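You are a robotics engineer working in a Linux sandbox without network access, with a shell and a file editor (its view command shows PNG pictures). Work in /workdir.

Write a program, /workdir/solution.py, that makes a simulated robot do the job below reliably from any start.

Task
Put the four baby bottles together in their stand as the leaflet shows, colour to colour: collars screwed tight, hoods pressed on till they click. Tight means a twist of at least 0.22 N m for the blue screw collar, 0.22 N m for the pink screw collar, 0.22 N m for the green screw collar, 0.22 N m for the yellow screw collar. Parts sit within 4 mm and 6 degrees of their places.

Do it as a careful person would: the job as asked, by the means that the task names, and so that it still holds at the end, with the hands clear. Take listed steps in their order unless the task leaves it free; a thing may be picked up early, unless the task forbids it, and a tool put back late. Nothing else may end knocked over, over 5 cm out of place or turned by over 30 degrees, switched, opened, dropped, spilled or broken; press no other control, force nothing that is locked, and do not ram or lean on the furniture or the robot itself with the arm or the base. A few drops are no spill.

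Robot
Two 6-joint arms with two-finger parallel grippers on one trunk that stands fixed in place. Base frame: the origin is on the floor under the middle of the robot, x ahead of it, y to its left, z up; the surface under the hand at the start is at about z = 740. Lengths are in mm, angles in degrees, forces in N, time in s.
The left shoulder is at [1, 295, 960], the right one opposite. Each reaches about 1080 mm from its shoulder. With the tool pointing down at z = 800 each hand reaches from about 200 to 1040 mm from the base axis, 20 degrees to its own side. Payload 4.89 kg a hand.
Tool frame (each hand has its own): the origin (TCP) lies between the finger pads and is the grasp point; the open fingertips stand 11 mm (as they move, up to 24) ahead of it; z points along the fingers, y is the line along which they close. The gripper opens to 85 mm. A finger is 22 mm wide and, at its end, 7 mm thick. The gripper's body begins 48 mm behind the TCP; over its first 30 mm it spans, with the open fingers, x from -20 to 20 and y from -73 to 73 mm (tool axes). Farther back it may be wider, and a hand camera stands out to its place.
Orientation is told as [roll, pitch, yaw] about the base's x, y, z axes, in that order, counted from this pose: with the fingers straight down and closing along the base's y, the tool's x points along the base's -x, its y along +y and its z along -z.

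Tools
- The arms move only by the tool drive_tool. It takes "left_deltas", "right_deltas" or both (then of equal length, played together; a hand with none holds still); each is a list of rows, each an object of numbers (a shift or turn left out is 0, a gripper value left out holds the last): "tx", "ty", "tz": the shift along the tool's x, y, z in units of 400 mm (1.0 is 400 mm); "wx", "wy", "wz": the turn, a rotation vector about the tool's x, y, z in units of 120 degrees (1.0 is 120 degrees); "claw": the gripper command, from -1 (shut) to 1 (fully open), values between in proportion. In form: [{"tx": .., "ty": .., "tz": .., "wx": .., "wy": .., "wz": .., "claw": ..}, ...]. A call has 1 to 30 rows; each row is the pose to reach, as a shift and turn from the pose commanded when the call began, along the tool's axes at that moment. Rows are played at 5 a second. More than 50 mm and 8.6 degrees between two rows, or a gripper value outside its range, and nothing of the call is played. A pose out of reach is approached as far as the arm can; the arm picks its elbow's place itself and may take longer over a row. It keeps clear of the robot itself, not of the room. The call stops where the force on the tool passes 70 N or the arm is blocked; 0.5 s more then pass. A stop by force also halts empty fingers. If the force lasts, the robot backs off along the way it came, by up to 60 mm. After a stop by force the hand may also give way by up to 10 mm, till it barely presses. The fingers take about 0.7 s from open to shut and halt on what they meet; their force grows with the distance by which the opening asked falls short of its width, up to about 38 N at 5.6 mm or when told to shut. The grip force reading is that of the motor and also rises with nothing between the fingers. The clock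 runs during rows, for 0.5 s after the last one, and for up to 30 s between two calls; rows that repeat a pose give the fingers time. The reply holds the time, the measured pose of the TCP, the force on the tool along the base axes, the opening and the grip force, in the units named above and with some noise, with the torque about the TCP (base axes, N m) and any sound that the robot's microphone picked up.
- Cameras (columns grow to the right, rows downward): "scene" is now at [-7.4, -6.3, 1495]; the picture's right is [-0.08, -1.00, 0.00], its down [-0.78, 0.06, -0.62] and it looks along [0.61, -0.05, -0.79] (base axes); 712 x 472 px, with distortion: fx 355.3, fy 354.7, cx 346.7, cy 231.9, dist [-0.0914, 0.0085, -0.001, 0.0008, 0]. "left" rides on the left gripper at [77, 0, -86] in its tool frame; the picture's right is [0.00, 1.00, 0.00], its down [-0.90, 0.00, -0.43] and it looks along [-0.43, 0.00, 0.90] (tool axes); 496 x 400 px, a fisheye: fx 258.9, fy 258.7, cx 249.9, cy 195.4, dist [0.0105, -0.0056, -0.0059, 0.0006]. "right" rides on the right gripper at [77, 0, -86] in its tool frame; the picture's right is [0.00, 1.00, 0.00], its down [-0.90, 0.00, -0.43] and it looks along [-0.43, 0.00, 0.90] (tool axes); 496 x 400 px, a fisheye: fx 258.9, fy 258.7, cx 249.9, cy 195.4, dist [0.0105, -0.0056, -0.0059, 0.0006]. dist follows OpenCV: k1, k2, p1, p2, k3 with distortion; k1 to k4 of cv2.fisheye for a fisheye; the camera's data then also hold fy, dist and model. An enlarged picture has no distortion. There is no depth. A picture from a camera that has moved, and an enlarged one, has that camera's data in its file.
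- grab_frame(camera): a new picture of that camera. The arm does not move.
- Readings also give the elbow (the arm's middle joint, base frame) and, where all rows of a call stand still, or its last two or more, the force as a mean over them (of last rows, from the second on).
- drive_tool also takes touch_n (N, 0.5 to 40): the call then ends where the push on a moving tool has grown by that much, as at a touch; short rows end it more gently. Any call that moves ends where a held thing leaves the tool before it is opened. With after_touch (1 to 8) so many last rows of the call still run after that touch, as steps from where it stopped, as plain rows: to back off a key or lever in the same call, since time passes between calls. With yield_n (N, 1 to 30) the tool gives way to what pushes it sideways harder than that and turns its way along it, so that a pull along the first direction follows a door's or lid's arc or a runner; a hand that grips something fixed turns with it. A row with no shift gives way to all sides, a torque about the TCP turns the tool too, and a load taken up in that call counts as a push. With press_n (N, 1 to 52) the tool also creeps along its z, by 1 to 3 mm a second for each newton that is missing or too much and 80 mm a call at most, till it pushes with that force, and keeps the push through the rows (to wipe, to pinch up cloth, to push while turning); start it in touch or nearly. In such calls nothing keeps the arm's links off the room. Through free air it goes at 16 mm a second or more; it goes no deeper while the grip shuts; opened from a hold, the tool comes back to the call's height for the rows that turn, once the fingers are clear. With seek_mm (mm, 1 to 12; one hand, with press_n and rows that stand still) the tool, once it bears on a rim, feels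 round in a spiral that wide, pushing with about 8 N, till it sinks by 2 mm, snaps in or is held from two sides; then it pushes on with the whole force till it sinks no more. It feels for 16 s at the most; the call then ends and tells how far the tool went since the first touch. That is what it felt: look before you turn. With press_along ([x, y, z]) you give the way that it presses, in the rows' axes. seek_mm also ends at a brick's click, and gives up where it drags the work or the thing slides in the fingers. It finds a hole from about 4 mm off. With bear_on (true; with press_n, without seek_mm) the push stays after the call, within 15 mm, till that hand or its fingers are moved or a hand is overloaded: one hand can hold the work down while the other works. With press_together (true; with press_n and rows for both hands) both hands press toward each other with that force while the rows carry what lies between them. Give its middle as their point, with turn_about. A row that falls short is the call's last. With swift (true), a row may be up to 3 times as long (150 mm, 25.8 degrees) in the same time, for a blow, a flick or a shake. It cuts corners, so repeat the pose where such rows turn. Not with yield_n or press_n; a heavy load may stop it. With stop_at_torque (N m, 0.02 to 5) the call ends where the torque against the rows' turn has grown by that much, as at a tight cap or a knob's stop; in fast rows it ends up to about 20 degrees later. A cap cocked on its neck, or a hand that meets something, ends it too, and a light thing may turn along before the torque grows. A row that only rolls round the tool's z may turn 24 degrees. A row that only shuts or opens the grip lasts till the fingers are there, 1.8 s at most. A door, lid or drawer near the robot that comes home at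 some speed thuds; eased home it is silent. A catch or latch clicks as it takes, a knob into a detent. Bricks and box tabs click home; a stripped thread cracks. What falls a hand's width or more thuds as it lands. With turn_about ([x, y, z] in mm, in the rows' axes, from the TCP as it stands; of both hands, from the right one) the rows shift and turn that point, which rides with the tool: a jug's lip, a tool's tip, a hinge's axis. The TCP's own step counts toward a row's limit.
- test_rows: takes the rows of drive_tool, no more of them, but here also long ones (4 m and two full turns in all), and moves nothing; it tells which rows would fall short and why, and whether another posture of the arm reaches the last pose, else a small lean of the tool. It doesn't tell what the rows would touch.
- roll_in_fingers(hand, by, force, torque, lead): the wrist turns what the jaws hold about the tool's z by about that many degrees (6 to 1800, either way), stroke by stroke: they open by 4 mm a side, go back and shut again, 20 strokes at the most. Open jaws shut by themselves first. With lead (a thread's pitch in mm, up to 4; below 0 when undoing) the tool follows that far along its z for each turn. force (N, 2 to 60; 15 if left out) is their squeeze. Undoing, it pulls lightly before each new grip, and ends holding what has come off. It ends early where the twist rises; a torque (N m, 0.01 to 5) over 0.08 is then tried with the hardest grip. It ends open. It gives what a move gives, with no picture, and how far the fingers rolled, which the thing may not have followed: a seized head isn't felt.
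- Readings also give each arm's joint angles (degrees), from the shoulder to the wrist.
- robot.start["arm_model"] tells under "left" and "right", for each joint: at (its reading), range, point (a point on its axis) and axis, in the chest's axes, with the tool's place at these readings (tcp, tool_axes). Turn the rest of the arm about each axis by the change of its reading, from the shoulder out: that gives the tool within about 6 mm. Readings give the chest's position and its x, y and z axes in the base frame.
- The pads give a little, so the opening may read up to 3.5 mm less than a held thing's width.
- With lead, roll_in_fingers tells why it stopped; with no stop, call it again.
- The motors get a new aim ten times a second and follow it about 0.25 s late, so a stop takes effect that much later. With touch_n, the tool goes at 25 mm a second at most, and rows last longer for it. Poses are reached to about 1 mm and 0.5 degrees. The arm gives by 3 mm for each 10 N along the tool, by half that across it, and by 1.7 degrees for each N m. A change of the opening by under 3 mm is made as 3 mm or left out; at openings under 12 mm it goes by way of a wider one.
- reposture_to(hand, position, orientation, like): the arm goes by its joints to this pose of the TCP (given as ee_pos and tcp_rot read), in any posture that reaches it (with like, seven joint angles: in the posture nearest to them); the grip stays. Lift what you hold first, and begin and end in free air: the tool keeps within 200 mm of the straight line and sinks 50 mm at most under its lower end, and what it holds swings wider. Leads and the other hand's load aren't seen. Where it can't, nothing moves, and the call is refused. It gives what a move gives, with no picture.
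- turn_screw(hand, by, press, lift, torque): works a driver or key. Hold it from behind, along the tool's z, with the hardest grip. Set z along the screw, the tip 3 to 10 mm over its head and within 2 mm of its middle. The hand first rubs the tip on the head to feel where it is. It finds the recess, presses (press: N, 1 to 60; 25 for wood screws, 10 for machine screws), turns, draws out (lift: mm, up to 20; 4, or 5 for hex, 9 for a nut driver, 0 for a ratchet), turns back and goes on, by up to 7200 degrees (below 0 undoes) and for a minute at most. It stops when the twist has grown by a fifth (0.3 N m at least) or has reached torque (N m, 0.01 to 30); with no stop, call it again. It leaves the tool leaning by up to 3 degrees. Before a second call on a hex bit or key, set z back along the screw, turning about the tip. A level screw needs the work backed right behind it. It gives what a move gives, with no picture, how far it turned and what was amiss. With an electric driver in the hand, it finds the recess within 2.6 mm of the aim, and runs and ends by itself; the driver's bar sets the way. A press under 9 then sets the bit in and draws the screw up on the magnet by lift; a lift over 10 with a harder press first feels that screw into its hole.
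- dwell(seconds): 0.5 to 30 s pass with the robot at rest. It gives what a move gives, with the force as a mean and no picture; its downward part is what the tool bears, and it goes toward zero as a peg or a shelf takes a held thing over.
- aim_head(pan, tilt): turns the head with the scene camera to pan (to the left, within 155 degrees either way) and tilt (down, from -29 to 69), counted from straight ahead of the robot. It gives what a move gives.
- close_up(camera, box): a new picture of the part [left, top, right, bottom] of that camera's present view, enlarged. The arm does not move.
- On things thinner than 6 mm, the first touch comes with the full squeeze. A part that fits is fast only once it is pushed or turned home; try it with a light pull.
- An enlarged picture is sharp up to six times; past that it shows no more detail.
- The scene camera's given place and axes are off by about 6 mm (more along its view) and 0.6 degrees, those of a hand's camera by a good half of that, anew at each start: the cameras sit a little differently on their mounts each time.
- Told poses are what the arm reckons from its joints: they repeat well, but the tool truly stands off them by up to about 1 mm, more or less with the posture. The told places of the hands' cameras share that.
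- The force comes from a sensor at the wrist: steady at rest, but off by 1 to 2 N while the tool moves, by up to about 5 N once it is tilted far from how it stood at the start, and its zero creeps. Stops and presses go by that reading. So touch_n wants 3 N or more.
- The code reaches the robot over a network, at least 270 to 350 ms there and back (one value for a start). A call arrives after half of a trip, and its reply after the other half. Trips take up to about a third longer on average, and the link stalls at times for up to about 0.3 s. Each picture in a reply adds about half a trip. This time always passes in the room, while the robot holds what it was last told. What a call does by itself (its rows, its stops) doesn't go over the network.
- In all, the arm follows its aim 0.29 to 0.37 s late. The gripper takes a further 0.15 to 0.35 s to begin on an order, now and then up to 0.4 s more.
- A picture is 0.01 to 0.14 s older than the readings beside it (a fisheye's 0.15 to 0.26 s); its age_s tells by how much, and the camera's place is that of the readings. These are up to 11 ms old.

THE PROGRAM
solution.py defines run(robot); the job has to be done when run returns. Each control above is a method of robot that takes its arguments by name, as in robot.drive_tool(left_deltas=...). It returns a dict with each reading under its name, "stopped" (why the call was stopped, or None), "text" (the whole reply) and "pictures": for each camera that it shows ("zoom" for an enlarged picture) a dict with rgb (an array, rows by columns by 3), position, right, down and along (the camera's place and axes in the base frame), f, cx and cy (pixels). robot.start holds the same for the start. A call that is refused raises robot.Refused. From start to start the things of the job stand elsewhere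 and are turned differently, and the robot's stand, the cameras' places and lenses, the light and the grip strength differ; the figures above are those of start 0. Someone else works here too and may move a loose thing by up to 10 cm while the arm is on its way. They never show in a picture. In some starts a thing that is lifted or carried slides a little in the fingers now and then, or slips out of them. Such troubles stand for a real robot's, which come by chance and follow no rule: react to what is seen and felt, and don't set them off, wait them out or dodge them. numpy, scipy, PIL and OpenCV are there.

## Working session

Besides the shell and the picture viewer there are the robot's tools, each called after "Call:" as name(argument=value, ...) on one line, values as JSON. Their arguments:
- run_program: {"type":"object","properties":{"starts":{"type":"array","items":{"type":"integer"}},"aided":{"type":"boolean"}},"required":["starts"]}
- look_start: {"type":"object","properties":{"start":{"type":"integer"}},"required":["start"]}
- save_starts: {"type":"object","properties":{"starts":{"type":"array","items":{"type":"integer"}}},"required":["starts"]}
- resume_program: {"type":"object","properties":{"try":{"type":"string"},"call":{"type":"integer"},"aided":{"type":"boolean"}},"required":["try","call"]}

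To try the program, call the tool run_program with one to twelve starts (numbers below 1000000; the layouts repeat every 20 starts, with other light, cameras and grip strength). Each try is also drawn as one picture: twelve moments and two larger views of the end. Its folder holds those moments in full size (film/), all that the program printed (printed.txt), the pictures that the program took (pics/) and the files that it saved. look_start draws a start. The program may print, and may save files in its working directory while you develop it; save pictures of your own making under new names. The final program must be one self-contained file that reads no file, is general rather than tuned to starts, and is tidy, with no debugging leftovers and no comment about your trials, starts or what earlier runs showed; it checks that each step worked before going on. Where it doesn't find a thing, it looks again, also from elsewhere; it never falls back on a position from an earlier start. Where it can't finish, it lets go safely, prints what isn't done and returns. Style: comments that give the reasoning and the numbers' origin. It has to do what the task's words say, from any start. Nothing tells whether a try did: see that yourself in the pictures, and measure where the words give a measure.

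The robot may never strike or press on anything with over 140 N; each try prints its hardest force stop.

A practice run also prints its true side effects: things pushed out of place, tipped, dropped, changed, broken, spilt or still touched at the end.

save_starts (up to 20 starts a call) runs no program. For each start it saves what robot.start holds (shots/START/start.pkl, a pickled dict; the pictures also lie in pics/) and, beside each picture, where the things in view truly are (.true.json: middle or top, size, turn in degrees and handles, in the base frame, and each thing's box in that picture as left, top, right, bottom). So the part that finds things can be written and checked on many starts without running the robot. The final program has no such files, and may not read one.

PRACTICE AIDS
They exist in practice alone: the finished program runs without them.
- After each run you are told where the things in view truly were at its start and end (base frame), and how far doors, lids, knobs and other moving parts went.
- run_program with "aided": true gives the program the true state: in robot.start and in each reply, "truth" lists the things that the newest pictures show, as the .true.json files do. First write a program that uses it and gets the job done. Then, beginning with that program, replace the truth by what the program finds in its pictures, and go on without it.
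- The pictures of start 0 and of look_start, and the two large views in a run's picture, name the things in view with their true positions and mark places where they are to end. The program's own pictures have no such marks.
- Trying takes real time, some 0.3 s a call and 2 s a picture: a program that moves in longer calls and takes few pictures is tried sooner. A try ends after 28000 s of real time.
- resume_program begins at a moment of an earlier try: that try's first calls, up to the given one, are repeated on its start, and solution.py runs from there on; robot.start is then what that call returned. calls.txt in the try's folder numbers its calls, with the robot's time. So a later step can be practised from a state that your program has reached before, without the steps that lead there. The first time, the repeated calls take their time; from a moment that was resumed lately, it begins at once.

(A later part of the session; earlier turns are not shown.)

View /workdir/dev/m0.png

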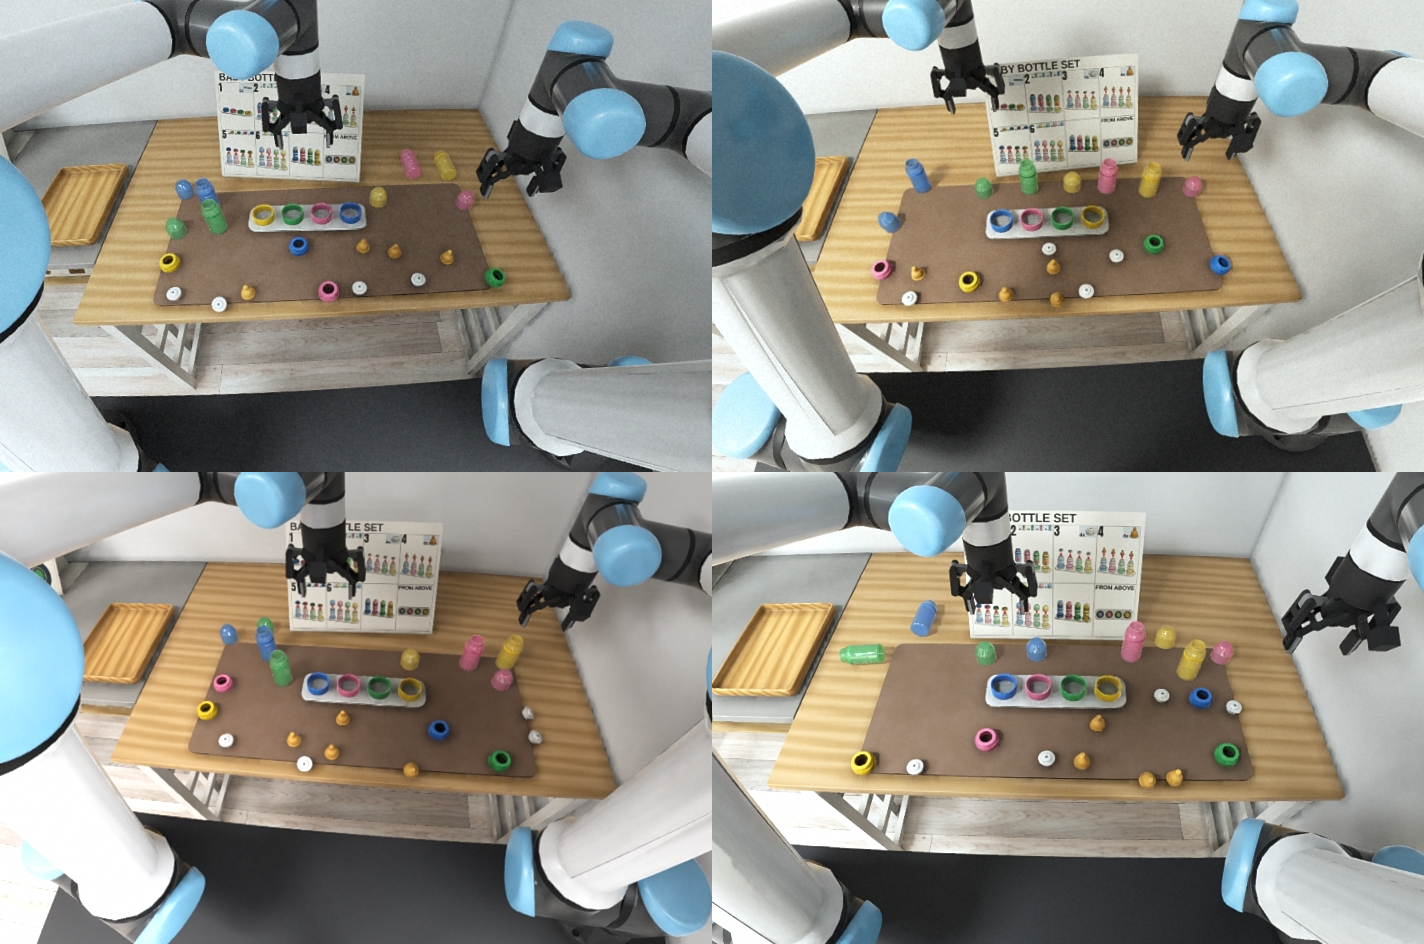

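View /workdir/dev/m1.png

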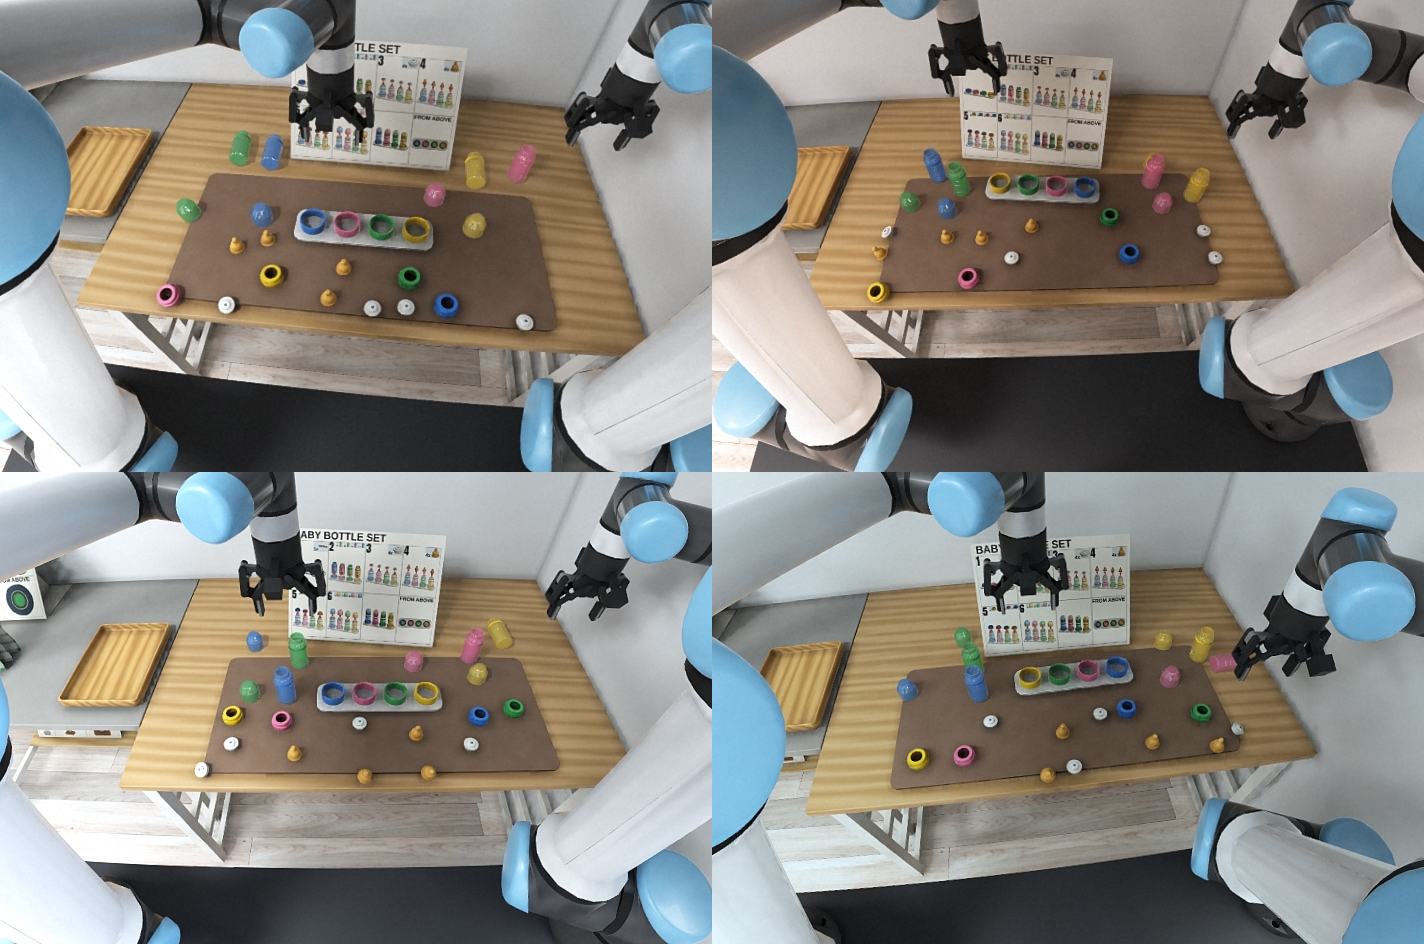

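View /workdir/dev/m2.png

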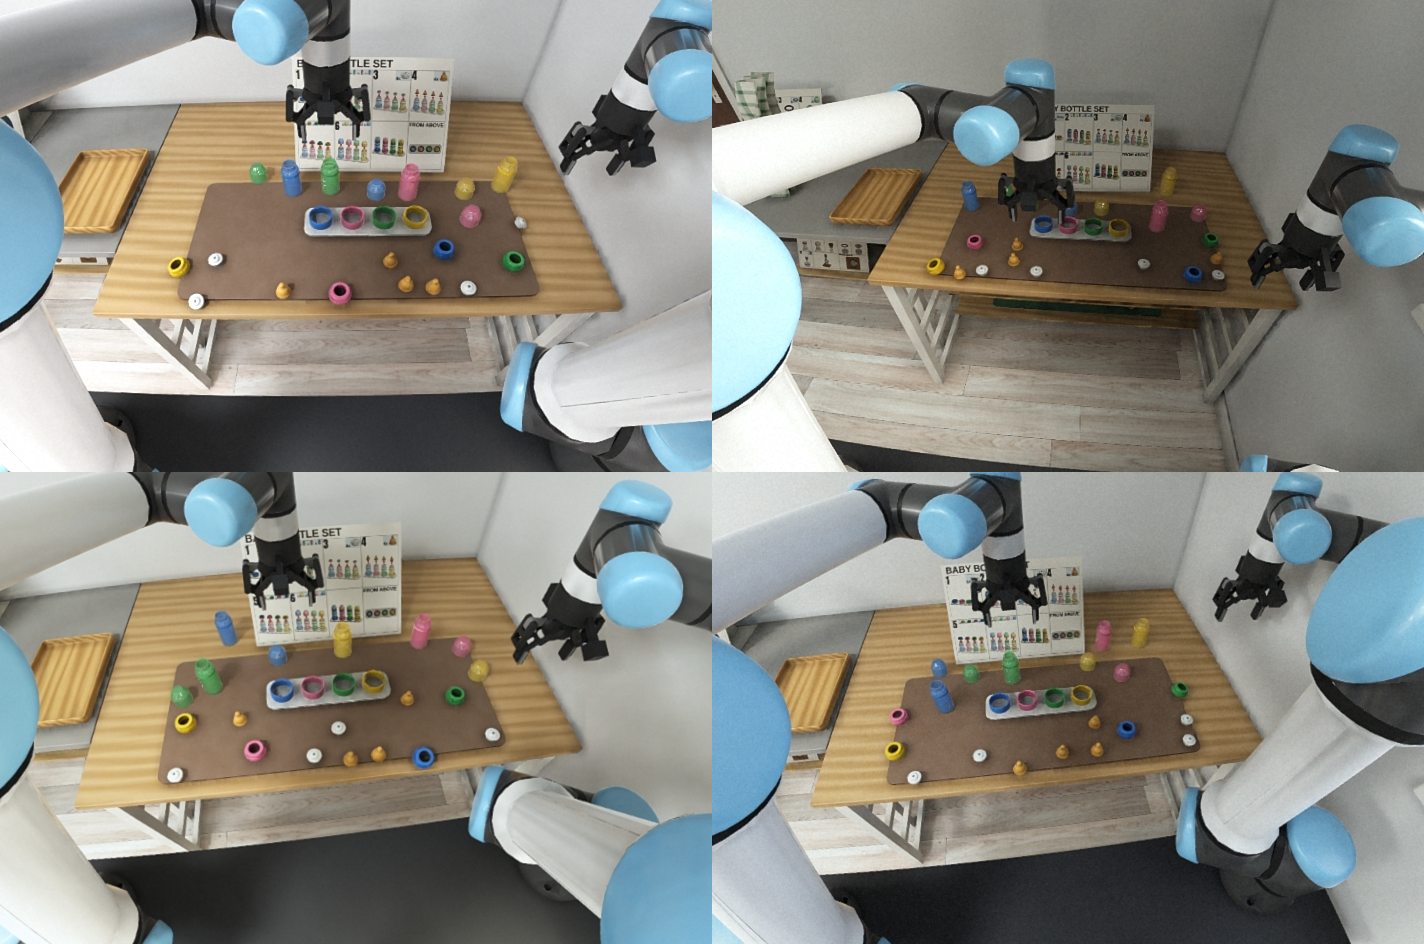

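View /workdir/dev/m3.png

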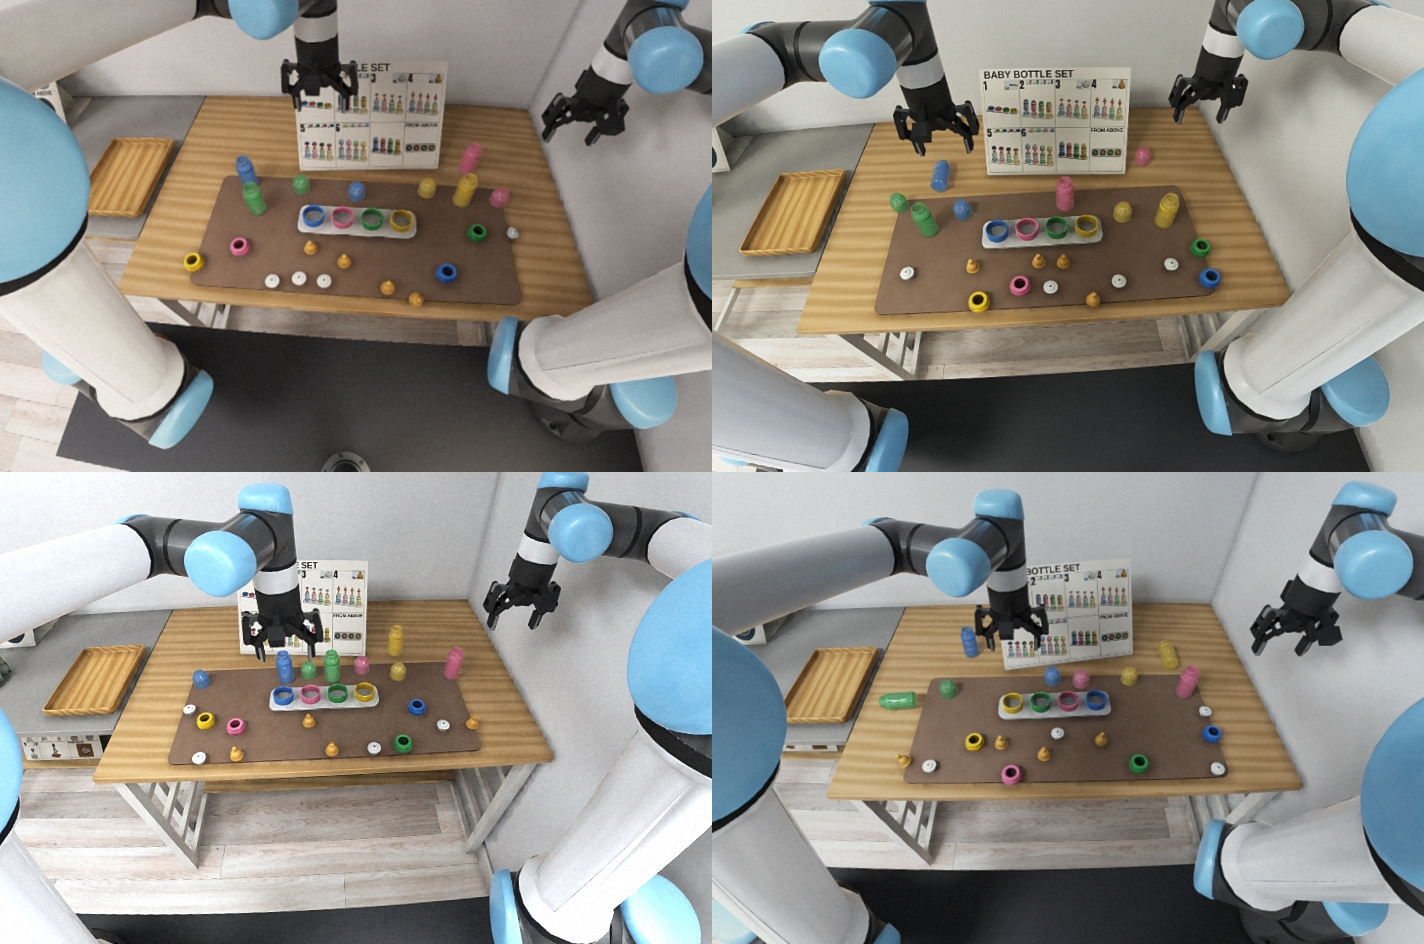

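View /workdir/dev/m4.png

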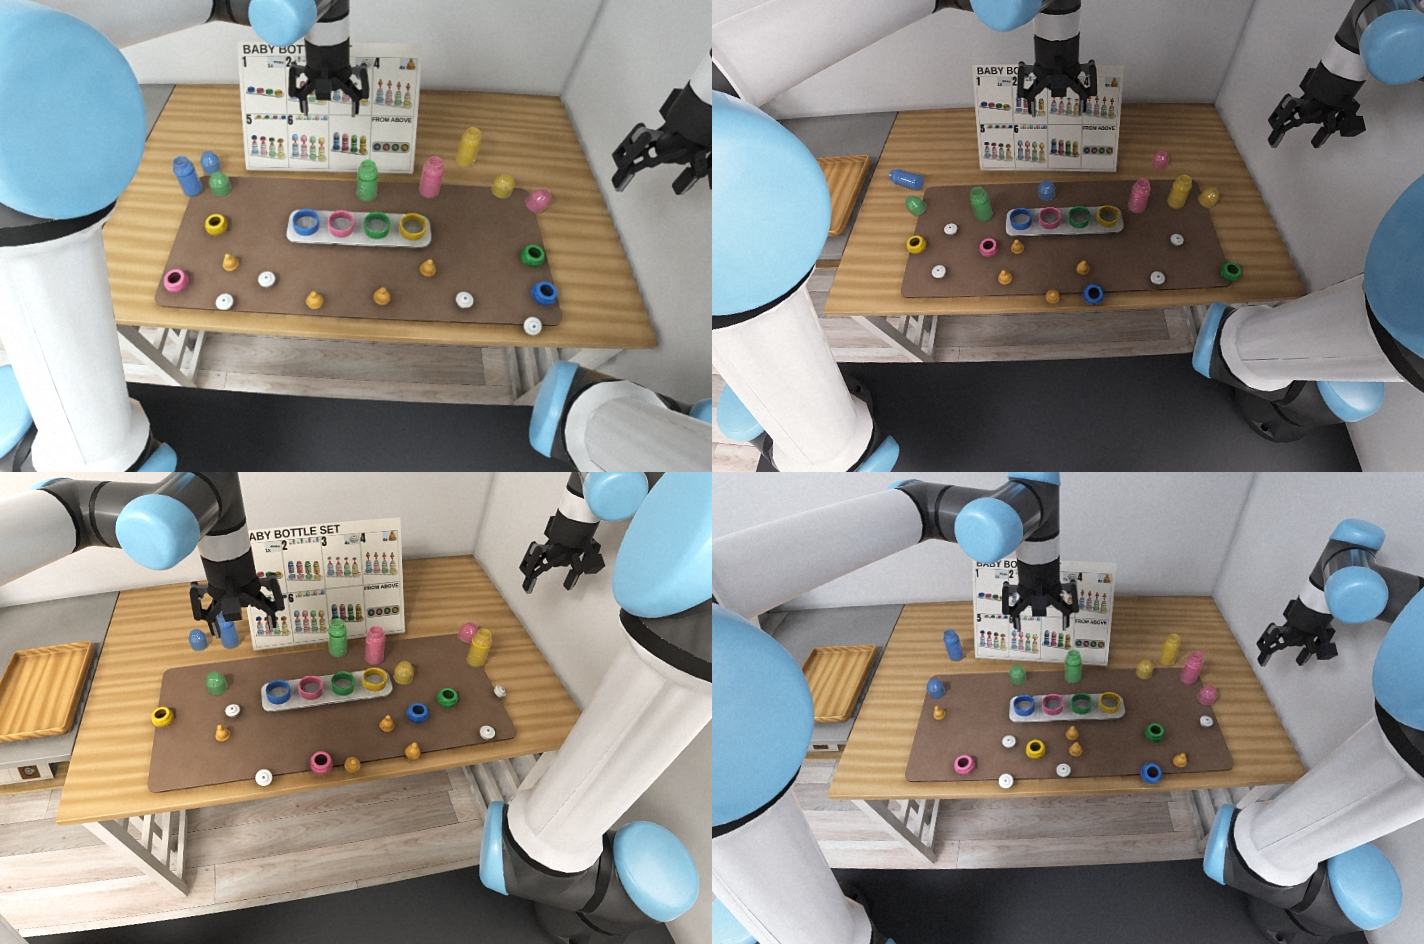

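```bash
cd /workdir; python3 - <<'E'
import json, pickle
for i in range(20):
    T={}
    for c in ['scene','left','right']:
        for t in json.load(open(f'/workdir/shots/{i}/pics/000_{c}.true.json'))['things']:
            T[(t['name'],tuple(t['centre']))]=t
    s=pickle.load(open(f'shots/{i}/start.pkl','rb'))
    st=[t for t in T.values() if t['name']=='bottle stand'][0]
    print(i,'stand',st['centre'],st['yaw'],st['foot_top_z'],'chest',s['chest position'],s['left_ee_pos'],s['right_ee_pos'], s['pictures']['scene']['rgb'].shape, s['pictures']['scene']['f'], s['pictures']['left']['f'])
    print('     ', [(t['name'],[int(v) for v in t['centre']],t['tilt'], int(t['yaw'])) for t in T.values() if t['tilt']>0])
E
```

```text
0 stand [623.0, 52.0, 763.0] 88.0 [747.0, 779.0] chest [-0.0, 0.2, 959.9] [559.5, 34.5, 1055.0] [440.2, -347.7, 1022.4] (472, 712, 3) 355.3 258.9
      [('pink baby bottle', [816, -263, 764], 90, -86), ('air vent', [373, 253, 754], 28, 77), ('yellow baby bottle', [804, -368, 764], 90, -87), ('blue bottle hood', [744, 411, 767], 12, 88)]
1 stand [540.0, 10.0, 763.0] -90.0 [747.0, 779.0] chest [0.2, -0.1, 959.9] [661.5, 159.3, 1025.5] [513.0, -324.1, 1002.5] (472, 712, 3) 351.4 258.9
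      [('teat', [319, -6, 762], 19, 43), ('blue screw collar', [390, -404, 757], 16, 44), ('blue bottle hood', [556, 429, 769], 15, 95)]
2 stand [540.0, 10.0, 763.0] -90.0 [747.0, 779.0] chest [-0.1, -0.1, 960.1] [552.6, 92.1, 1049.2] [569.9, -360.8, 990.9] (472, 712, 3) 361.2 258.9
      [('air vent', [322, 131, 753], 24, 11), ('air vent', [500, -405, 754], 34, 37), ('teat', [321, -109, 763], 22, -105), ('air vent', [432, -410, 753], 22, 177), ('blue bottle hood', [705, 412, 767], 10, -17)]
3 stand [540.0, 10.0, 763.0] -90.0 [747.0, 779.0] chest [-0.0, 0.0, 959.9] [548.6, 116.3, 993.4] [404.5, -387.9, 1062.8] (472, 712, 3) 403.3 258.9
      [('blue baby bottle', [767, 359, 764], 90, 86), ('green baby bottle', [635, 489, 764], 90, -177), ('teat', [321, -177, 763], 21, 1)]
4 stand [540.0, 10.0, 763.0] -90.0 [747.0, 779.0] chest [-0.0, -0.0, 959.8] [555.0, 80.2, 1008.9] [588.5, -404.4, 1020.8] (472, 712, 3) 403.2 258.9
      [('blue baby bottle', [765, 268, 764], 90, 93), ('air vent', [321, 273, 753], 23, 3), ('green baby bottle', [774, 358, 764], 90, 96), ('yellow baby bottle', [753, -262, 764], 90, 87), ('pink screw collar', [328, 401, 756], 14, 150)]
5 stand [632.0, 24.0, 763.0] 85.0 [747.0, 779.0] chest [0.1, -0.0, 959.9] [632.1, 158.4, 1069.3] [542.8, -423.2, 1025.0] (472, 712, 3) 347.5 258.9
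      [('air vent', [495, 428, 753], 25, 114), ('teat', [433, 434, 762], 16, -116)]
6 stand [590.0, -90.0, 763.0] -90.0 [747.0, 779.0] chest [-0.0, 0.1, 960.0] [550.6, 105.8, 1061.7] [591.1, -471.0, 1023.9] (472, 712, 3) 375.5 258.9
      [('air vent', [382, 317, 754], 31, -56), ('teat', [371, -187, 763], 22, 139), ('yellow baby bottle', [826, -457, 764], 90, 95), ('teat', [367, -46, 762], 16, -144)]
7 stand [654.0, -134.0, 763.0] 92.0 [747.0, 779.0] chest [-0.1, -0.2, 959.9] [559.7, -24.0, 1070.4] [375.0, -416.5, 1037.8] (472, 712, 3) 372.4 258.9
      [('pink baby bottle', [645, -570, 764], 90, -177), ('teat', [369, -34, 762], 19, 90), ('air vent', [433, -506, 754], 32, 15)]
8 stand [592.0, -67.0, 763.0] -90.0 [747.0, 779.0] chest [-0.1, 0.1, 960.1] [560.0, 19.7, 1050.1] [486.4, -456.8, 1032.6] (472, 712, 3) 376.5 258.9
      [('air vent', [371, 316, 753], 23, 10), ('air vent', [582, -456, 754], 29, 164)]
9 stand [840.0, 10.0, 763.0] -90.0 [747.0, 779.0] chest [0.2, 0.0, 959.9] [551.4, 99.7, 1045.8] [431.9, -358.5, 1020.8] (472, 712, 3) 361.6 258.9
      []
10 stand [540.0, -40.0, 763.0] -90.0 [747.0, 779.0] chest [0.2, 0.0, 960.0] [559.3, 31.8, 1027.8] [370.7, -420.4, 1022.0] (472, 712, 3) 357.5 258.9
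      [('blue screw collar', [320, -235, 755], 13, 160)]
11 stand [590.0, -40.0, 763.0] -90.0 [747.0, 779.0] chest [-0.1, -0.0, 959.9] [560.2, 13.9, 1072.7] [556.6, -502.0, 1047.1] (472, 712, 3) 334.3 258.9
      [('blue bottle hood', [757, 264, 767], 11, 91)]
12 stand [490.0, 10.0, 763.0] -90.0 [747.0, 779.0] chest [-0.0, 0.1, 960.1] [552.5, 92.9, 1070.3] [523.0, -414.8, 1050.9] (472, 712, 3) 336.0 258.9
      [('teat', [272, -141, 763], 25, 135), ('air vent', [481, -409, 753], 23, -84)]
13 stand [540.0, 10.0, 763.0] -90.0 [747.0, 779.0] chest [0.0, -0.1, 959.9] [529.3, 185.4, 1059.7] [588.9, -336.5, 1058.7] (472, 712, 3) 352.8 258.9
      [('blue baby bottle', [767, 309, 764], 90, -90)]
14 stand [740.0, 10.0, 763.0] -90.0 [747.0, 779.0] chest [0.2, 0.1, 960.1] [555.7, 74.8, 1061.8] [617.7, -401.9, 1076.1] (472, 712, 3) 361.7 258.9
      []
15 stand [617.0, -12.0, 763.0] 92.0 [747.0, 779.0] chest [-0.1, 0.0, 960.0] [555.5, 74.7, 1028.1] [474.8, -447.5, 1083.2] (472, 712, 3) 346.2 258.9
      [('teat', [439, 378, 763], 23, 53), ('green baby bottle', [632, 439, 764], 90, -175), ('yellow baby bottle', [817, -381, 764], 90, 91)]
16 stand [540.0, 10.0, 763.0] -90.0 [747.0, 779.0] chest [-0.1, 0.0, 959.8] [642.4, 75.1, 992.4] [394.8, -397.9, 1081.5] (472, 712, 3) 411.3 258.9
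      [('air vent', [324, -331, 754], 29, -74)]
17 stand [540.0, -40.0, 763.0] -90.0 [747.0, 779.0] chest [-0.1, -0.0, 960.0] [559.8, -22.5, 1090.0] [467.6, -475.3, 1084.0] (472, 712, 3) 337.2 258.9
      [('blue baby bottle', [708, 431, 764], 90, 158), ('teat', [318, -2, 762], 17, -41), ('blue screw collar', [321, -98, 756], 13, -12)]
18 stand [640.0, -90.0, 763.0] -90.0 [747.0, 779.0] chest [-0.2, -0.1, 960.0] [557.3, 58.7, 1039.3] [593.1, -539.5, 1035.4] (472, 712, 3) 406.1 258.9
      [('air vent', [423, 75, 754], 28, -101), ('air vent', [560, -505, 754], 36, -105), ('teat', [420, -112, 763], 20, 81)]
19 stand [590.0, -40.0, 763.0] -90.0 [747.0, 779.0] chest [-0.0, -0.2, 959.9] [560.2, 17.7, 1060.0] [510.5, -505.0, 993.0] (472, 712, 3) 344.6 258.9
      [('air vent', [371, 116, 753], 24, -170), ('blue screw collar', [376, -232, 757], 16, 89)]
```

```bash
cd /workdir; cat > solution.py <<'E'
import numpy as np, cv2, pickle, time
def run(robot):
    print(robot.start.keys())
    print(robot.start.get('truth'))
    r=robot.close_up(camera='scene', box=[262,62,426,180])
    print(r['text']); print({k:(v if k!='rgb' else v.shape) for k,v in r['pictures']['zoom'].items()})
    for box in ([266,78,346,130],[342,78,422,130],[266,122,346,176],[342,122,422,176],[260,200,400,260],[240,250,360,320],[170,150,270,240]):
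        r=robot.close_up(camera='scene', box=box)
    r=robot.grab_frame(camera='left')
    print(r['text']); print(r.keys()); print(r.get('truth'))
    r=robot.drive_tool(left_deltas=[{'tz':0.05}])
    print(r['text']); print(r.keys(), r['pictures'].keys())
    r=robot.close_up(camera='left', box=[100,50,300,200])
    print(r['text']); print({k:(v if k!='rgb' else v.shape) for k,v in r['pictures']['zoom'].items()})
    print(r.get('truth'))
    r=robot.dwell(seconds=0.5)
    print(r['text']); print(r.keys(), r['pictures'].keys())
    r=robot.test_rows(left_deltas=[{'tx':-2.0}])
    print(r['text']); print(r.keys())
    r=robot.aim_head(pan=0,tilt=50)
    print(r['text']); print(r.keys(), r['pictures'].keys())
E
```

```text
(no output)
```

Call:
run_program(starts=[13], aided=true)

```text
start 13: the program ran to its end; ended at 9 s after 14 calls; force stops 0; side effects: none; picture: runs/002_start13/film.png
truly, at the start (base frame, mm): bottle stand middle [540.0, 10.0, 763.0], turned -90.0 degrees; blue baby bottle middle [767.0, 309.0, 764.0], turned -90.0 degrees; air vent middle [432.0, 349.0, 756.0], turned 151.0 degrees; teat middle [336.0, -101.0, 765.0], turned 130.0 degrees; pink baby bottle middle [631.0, -56.0, 797.0], turned -141.0 degrees; air vent middle [372.0, -4.0, 756.0], turned -3.0 degrees; teat middle [448.0, 22.0, 765.0], turned 88.0 degrees; green baby bottle middle [568.0, 316.0, 797.0], turned 83.0 degrees; air vent middle [377.0, -167.0, 756.0], turned 107.0 degrees; teat middle [443.0, -39.0, 765.0], turned -38.0 degrees; yellow baby bottle middle [554.0, -319.0, 797.0], turned 39.0 degrees; air vent middle [414.0, -304.0, 756.0], turned 115.0 degrees; teat middle [444.0, 187.0, 765.0], turned 23.0 degrees; blue screw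 collar middle [369.0, -390.0, 757.0], turned 1.0 degrees; blue bottle hood middle [623.0, 229.0, 770.0], turned 145.0 degrees; pink screw collar middle [382.0, 68.0, 757.0], turned -149.0 degrees
truly, at the end (base frame, mm): bottle stand middle [540.0, 10.0, 763.0], turned -90.0 degrees; blue baby bottle middle [767.0, 309.0, 764.0], turned -90.0 degrees; air vent middle [432.0, 349.0, 756.0], turned 151.0 degrees; teat middle [336.0, -101.0, 765.0], turned 130.0 degrees; pink baby bottle middle [631.0, -56.0, 797.0], turned -141.0 degrees; air vent middle [372.0, -4.0, 756.0], turned -3.0 degrees; teat middle [448.0, 22.0, 765.0], turned 88.0 degrees; green baby bottle middle [568.0, 316.0, 797.0], turned 83.0 degrees; air vent middle [377.0, -167.0, 756.0], turned 107.0 degrees; teat middle [443.0, -39.0, 765.0], turned -38.0 degrees; yellow baby bottle middle [554.0, -319.0, 797.0], turned 39.0 degrees; air vent middle [414.0, -304.0, 756.0], turned 115.0 degrees; teat middle [444.0, 187.0, 765.0], turned 23.0 degrees; blue screw collar middle [369.0, -390.0, 757.0], turned 1.0 degrees; blue bottle hood middle [623.0, 229.0, 770.0], turned 145.0 degrees; pink screw collar middle [382.0, 68.0, 757.0], turned -149.0 degrees
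orce: [0.08, -0.13, 0.55]
left_wrist_torque: [0.02, -0.02, 0.0]
left_finger_gap: 85.1
left_grip_force: 0.0
left_joint angles: [11.8, 3.9, 0.0, 101.3, 105.2, 90.0, 11.9]
left_elbow: [86.8, 407.1, 1383.9]
right_ee_pos: [588.9, -336.5, 1058.7]
right_tcp_rot: [0.0, 0.0, 0.1]
right_contact_force: [0.1, 0.1, 0.0]
right_mean force: [0.03, -0.02, 0.01]
right_wrist_torque: [-0.01, 0.02, 0.0]
right_finger_gap: 85.1
right_grip_force: 0.1
right_joint angles: [-5.5, 4.8, 0.0, 97.4, 102.1, 90.0, -5.6]
right_elbow: [96.1, -416.0, 1384.1]
chest position: [0.0, -0.1, 959.9]
chest axes: [[1.0, 0.0, 0.0], [0.0, 1.0, 0.0], [0.0, 0.0, 1.0]]
head pan, tilt: [-3.8, 53.7]
dict_keys(['stopped', 'text', 't', 'left_ee_pos', 'left_tcp_rot', 'left_contact_force', 'left_mean force', 'left_wrist_torque', 'left_finger_gap', 'left_grip_force', 'left_joint angles', 'left_elbow', 'right_ee_pos', 'right_tcp_rot', 'right_contact_force', 'right_mean force', 'right_wrist_torque', 'right_finger_gap', 'right_grip_force', 'right_joint angles', 'right_elbow', 'chest position', 'chest axes', 'head pan, tilt', 'truth', 'pictures']) dict_keys([])
left hand would fall short: row 1 (row 1: joint 3 at its end (1 is at the shoulder); short by 440.0 mm and 0.0 degrees; no clear posture reaches the last pose from here)
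dict_keys(['stopped', 'text', 'left hand would fall short', 'truth', 'pictures'])
t: 8.7
left_ee_pos: [529.4, 185.1, 1039.7]
left_tcp_rot: [0.0, 0.0, 0.1]
left_contact_force: [0.1, -0.1, 0.5]
left_wrist_torque: [0.01, -0.01, 0.01]
left_finger_gap: 85.1
left_grip_force: 0.1
left_joint angles: [11.8, 3.9, 0.0, 101.3, 105.2, 90.0, 11.9]
left_elbow: [86.8, 407.1, 1383.9]
right_ee_pos: [588.9, -336.5, 1058.7]
right_tcp_rot: [0.0, 0.0, 0.1]
right_contact_force: [-0.2, -0.2, -0.2]
right_wrist_torque: [0.03, -0.03, 0.0]
right_finger_gap: 85.1
right_grip_force: 0.0
right_joint angles: [-5.5, 4.8, 0.0, 97.4, 102.1, 90.0, -5.6]
right_elbow: [96.1, -416.0, 1384.1]
chest position: [0.0, -0.1, 959.9]
chest axes: [[1.0, 0.0, 0.0], [0.0, 1.0, 0.0], [0.0, 0.0, 1.0]]
head pan, tilt: [0.0, 49.9]
dict_keys(['stopped', 'text', 't', 'left_ee_pos', 'left_tcp_rot', 'left_contact_force', 'left_wrist_torque', 'left_finger_gap', 'left_grip_force', 'left_joint angles', 'left_elbow', 'right_ee_pos', 'right_tcp_rot', 'right_contact_force', 'right_wrist_torque', 'right_finger_gap', 'right_grip_force', 'right_joint angles', 'right_elbow', 'chest position', 'chest axes', 'head pan, tilt', 'truth', 'pictures']) dict_keys([])
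```

```bash
cd /workdir; ls -R runs | head -60; cat runs/002_start13/calls.txt; grep -v -E '^(left_|right_|chest|head)' runs/002_start13/printed.txt | cut -c1-900
```

```text
runs:
002_start13

runs/002_start13:
calls.txt
film
film.png
pics
printed.txt
solution.py

runs/002_start13/film:
00_0s.png
01_0s.png
02_0s.png
03_5s.png
04_5s.png
05_5s.png
06_5s.png
07_5s.png
08_5s.png
09_9s.png
10_9s.png
11_9s.png

runs/002_start13/pics:
000_left.json
000_left.png
000_right.json
000_right.png
000_scene.json
000_scene.png
001_zoom.json
001_zoom.png
002_zoom.json
002_zoom.png
003_zoom.json
003_zoom.png
004_zoom.json
004_zoom.png
005_zoom.json
005_zoom.png
006_zoom.json
006_zoom.png
007_zoom.json
007_zoom.png
008_zoom.json
008_zoom.png
009_left.json
009_left.png
012_zoom.json
012_zoom.png
1 0.2 s close_up
2 0.6 s close_up
3 1.1 s close_up
4 1.6 s close_up
5 2.0 s close_up
6 2.5 s close_up
7 3.0 s close_up
8 3.5 s close_up
9 4.0 s grab_frame
10 5.3 s drive_tool
11 5.6 s close_up
12 7.0 s dwell
13 7.3 s test_rows
14 8.7 s aim_head
dict_keys(['stopped', 'text', 't', 'left_ee_pos', 'left_tcp_rot', 'left_contact_force', 'left_wrist_torque', 'left_finger_gap', 'left_grip_force', 'left_joint angles', 'left_elbow', 'right_ee_pos', 'right_tcp_rot', 'right_contact_force', 'right_wrist_torque', 'right_finger_gap', 'right_grip_force', 'right_joint angles', 'right_elbow', 'chest position', 'chest axes', 'head pan, tilt', 'truth', 'pictures', 'arm_model'])
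[{'name': 'bottle stand', 'centre': [540.0, 10.0, 763.0], 'size': [316.0, 88.0, 32.0], 'yaw': -90.0, 'tilt': 0, 'foot_top_z': [747.0, 779.0]}, {'name': 'blue baby bottle', 'centre': [767.0, 309.0, 764.0], 'size': [48.0, 48.0, 100.0], 'yaw': -90.0, 'tilt': 90, 'foot_top_z': [732.0, 796.0]}, {'name': 'air vent', 'centre': [432.0, 349.0, 756.0], 'size': [34.0, 34.0, 18.0], 'yaw': 151.0, 'tilt': 0, 'foot_top_z': [747.0, 765.0]}, {'name': 'teat', 'centre': [336.0, -101.0, 765.0], 'size': [34.0, 32.0, 36.0], 'yaw': 130.0, 'tilt': 0, 'foot_top_z': [747.0, 783.0]}, {'name': 'pink baby bottle', 'centre': [631.0, -56.0, 797.0], 'size': [48.0, 48.0, 100.0], 'yaw': -141.0, 'tilt': 0, 'foot_top_z': [747.0, 847.0]}, {'name': 'air vent', 'centre': [372.0, -4.0, 756.0], 'size': [34.0, 34.0, 18.0], 'yaw': -3.0, 'tilt': 0, 'foot_top_z': [747.0, 765.0]}, {'name': 'teat', 'centre': [448.0, 22.0, 765.0], 'si
3.87 times; it has an f, cx and cy of its own
{'position': array([  -9.2,   -5.1, 1492.5]), 'right': array([-0.0655, -0.9979,  0.    ]), 'down': array([-0.8039,  0.0528, -0.5925]), 'along': array([ 0.5912, -0.0388, -0.8056]), 'f': 1364.6, 'cx': 367.2, 'cy': 675.9, 'age_s': 0.041, 'rgb': (475, 712, 3)}
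taken
dict_keys(['stopped', 'text', 'taken', 'truth', 'pictures'])
[{'name': 'bottle stand', 'centre': [540.0, 10.0, 763.0], 'size': [316.0, 88.0, 32.0], 'yaw': -90.0, 'tilt': 0, 'foot_top_z': [747.0, 779.0]}, {'name': 'blue baby bottle', 'centre': [767.0, 309.0, 764.0], 'size': [48.0, 48.0, 100.0], 'yaw': -90.0, 'tilt': 90, 'foot_top_z': [732.0, 796.0]}, {'name': 'air vent', 'centre': [432.0, 349.0, 756.0], 'size': [34.0, 34.0, 18.0], 'yaw': 151.0, 'tilt': 0, 'foot_top_z': [747.0, 765.0]}, {'name': 'teat', 'centre': [336.0, -101.0, 765.0], 'size': [34.0, 32.0, 36.0], 'yaw': 130.0, 'tilt': 0, 'foot_top_z': [747.0, 783.0]}, {'name': 'pink baby bottle', 'centre': [631.0, -56.0, 797.0], 'size': [48.0, 48.0, 100.0], 'yaw': -141.0, 'tilt': 0, 'foot_top_z': [747.0, 847.0]}, {'name': 'air vent', 'centre': [372.0, -4.0, 756.0], 'size': [34.0, 34.0, 18.0], 'yaw': -3.0, 'tilt': 0, 'foot_top_z': [747.0, 765.0]}, {'name': 'teat', 'centre': [448.0, 22.0, 765.0], 'si
t: 5.3
left joints allow a turn about the tool's z of: [180.0, -160.0]
dict_keys(['stopped', 'text', 't', 'left_ee_pos', 'left_tcp_rot', 'left_contact_force', 'left_wrist_torque', 'left_finger_gap', 'left_grip_force', 'left_joint angles', 'left_elbow', 'right_ee_pos', 'right_tcp_rot', 'right_contact_force', 'right_wrist_torque', 'right_finger_gap', 'right_grip_force', 'right_joint angles', 'right_elbow', "left joints allow a turn about the tool's z of", 'chest position', 'chest axes', 'head pan, tilt', 'truth', 'pictures']) dict_keys([])
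1.99 times; it has an f, cx and cy of its own
{'position': array([ 453.4,  185.3, 1124.9]), 'right': array([-1.e-03,  1.e+00,  3.e-04]), 'down': array([9.024e-01, 8.000e-04, 4.309e-01]), 'along': array([ 4.309e-01,  7.000e-04, -9.024e-01]), 'f': 514.0, 'cx': 383.0, 'cy': 428.7, 'age_s': 0.169, 'rgb': (496, 496, 3)}
[{'name': 'bottle stand', 'centre': [540.0, 10.0, 763.0], 'size': [316.0, 88.0, 32.0], 'yaw': -90.0, 'tilt': 0, 'foot_top_z': [747.0, 779.0]}, {'name': 'blue baby bottle', 'centre': [767.0, 309.0, 764.0], 'size': [48.0, 48.0, 100.0], 'yaw': -90.0, 'tilt': 90, 'foot_top_z': [732.0, 796.0]}, {'name': 'air vent', 'centre': [432.0, 349.0, 756.0], 'size': [34.0, 34.0, 18.0], 'yaw': 151.0, 'tilt': 0, 'foot_top_z': [747.0, 765.0]}, {'name': 'teat', 'centre': [336.0, -101.0, 765.0], 'size': [34.0, 32.0, 36.0], 'yaw': 130.0, 'tilt': 0, 'foot_top_z': [747.0, 783.0]}, {'name': 'pink baby bottle', 'centre': [631.0, -56.0, 797.0], 'size': [48.0, 48.0, 100.0], 'yaw': -141.0, 'tilt': 0, 'foot_top_z': [747.0, 847.0]}, {'name': 'air vent', 'centre': [372.0, -4.0, 756.0], 'size': [34.0, 34.0, 18.0], 'yaw': -3.0, 'tilt': 0, 'foot_top_z': [747.0, 765.0]}, {'name': 'teat', 'centre': [448.0, 22.0, 765.0], 'si
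t: 7.0
dict_keys(['stopped', 'text', 't', 'left_ee_pos', 'left_tcp_rot', 'left_contact_force', 'left_mean force', 'left_wrist_torque', 'left_finger_gap', 'left_grip_force', 'left_joint angles', 'left_elbow', 'right_ee_pos', 'right_tcp_rot', 'right_contact_force', 'right_mean force', 'right_wrist_torque', 'right_finger_gap', 'right_grip_force', 'right_joint angles', 'right_elbow', 'chest position', 'chest axes', 'head pan, tilt', 'truth', 'pictures']) dict_keys([])
left hand would fall short: row 1 (row 1: joint 3 at its end (1 is at the shoulder); short by 440.0 mm and 0.0 degrees; no clear posture reaches the last pose from here)
dict_keys(['stopped', 'text', 'left hand would fall short', 'truth', 'pictures'])
t: 8.7
dict_keys(['stopped', 'text', 't', 'left_ee_pos', 'left_tcp_rot', 'left_contact_force', 'left_wrist_torque', 'left_finger_gap', 'left_grip_force', 'left_joint angles', 'left_elbow', 'right_ee_pos', 'right_tcp_rot', 'right_contact_force', 'right_wrist_torque', 'right_finger_gap', 'right_grip_force', 'right_joint angles', 'right_elbow', 'chest position', 'chest axes', 'head pan, tilt', 'truth', 'pictures']) dict_keys([])
```

```bash
cd /workdir; cat > dev/mont.py <<'E'
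import sys, cv2, numpy as np
def mont(files, out, cols=2, w=712, h=None, labels=True):
    ims=[]
    for f in files:
        im=cv2.imread(f) if isinstance(f,str) else f
        hh=h or int(round(im.shape[0]*w/im.shape[1]))
        s=min(w/im.shape[1], hh/im.shape[0])
        im=cv2.resize(im,None,fx=s,fy=s,interpolation=cv2.INTER_AREA if s<1 else cv2.INTER_CUBIC)
        if labels and isinstance(f,str): cv2.putText(im,f.split('/')[-1][:-4],(3,14),0,0.45,(0,255,255),1)
        ims.append(im)
    H=max(i.shape[0] for i in ims); W=max(i.shape[1] for i in ims)
    rows=(len(ims)+cols-1)//cols
    M=np.zeros((rows*H,cols*W,3),np.uint8)
    for k,im in enumerate(ims): M[k//cols*H:k//cols*H+im.shape[0],k%cols*W:k%cols*W+im.shape[1]]=im
    cv2.imwrite(out,M)
if __name__=='__main__':
    mont(sys.argv[3:],'/workdir/dev/v.png',int(sys.argv[1]),int(sys.argv[2]))
E
python3 dev/mont.py 2 712 runs/002_start13/pics/00[1-8]_zoom.png
```

```text
(no output)
```

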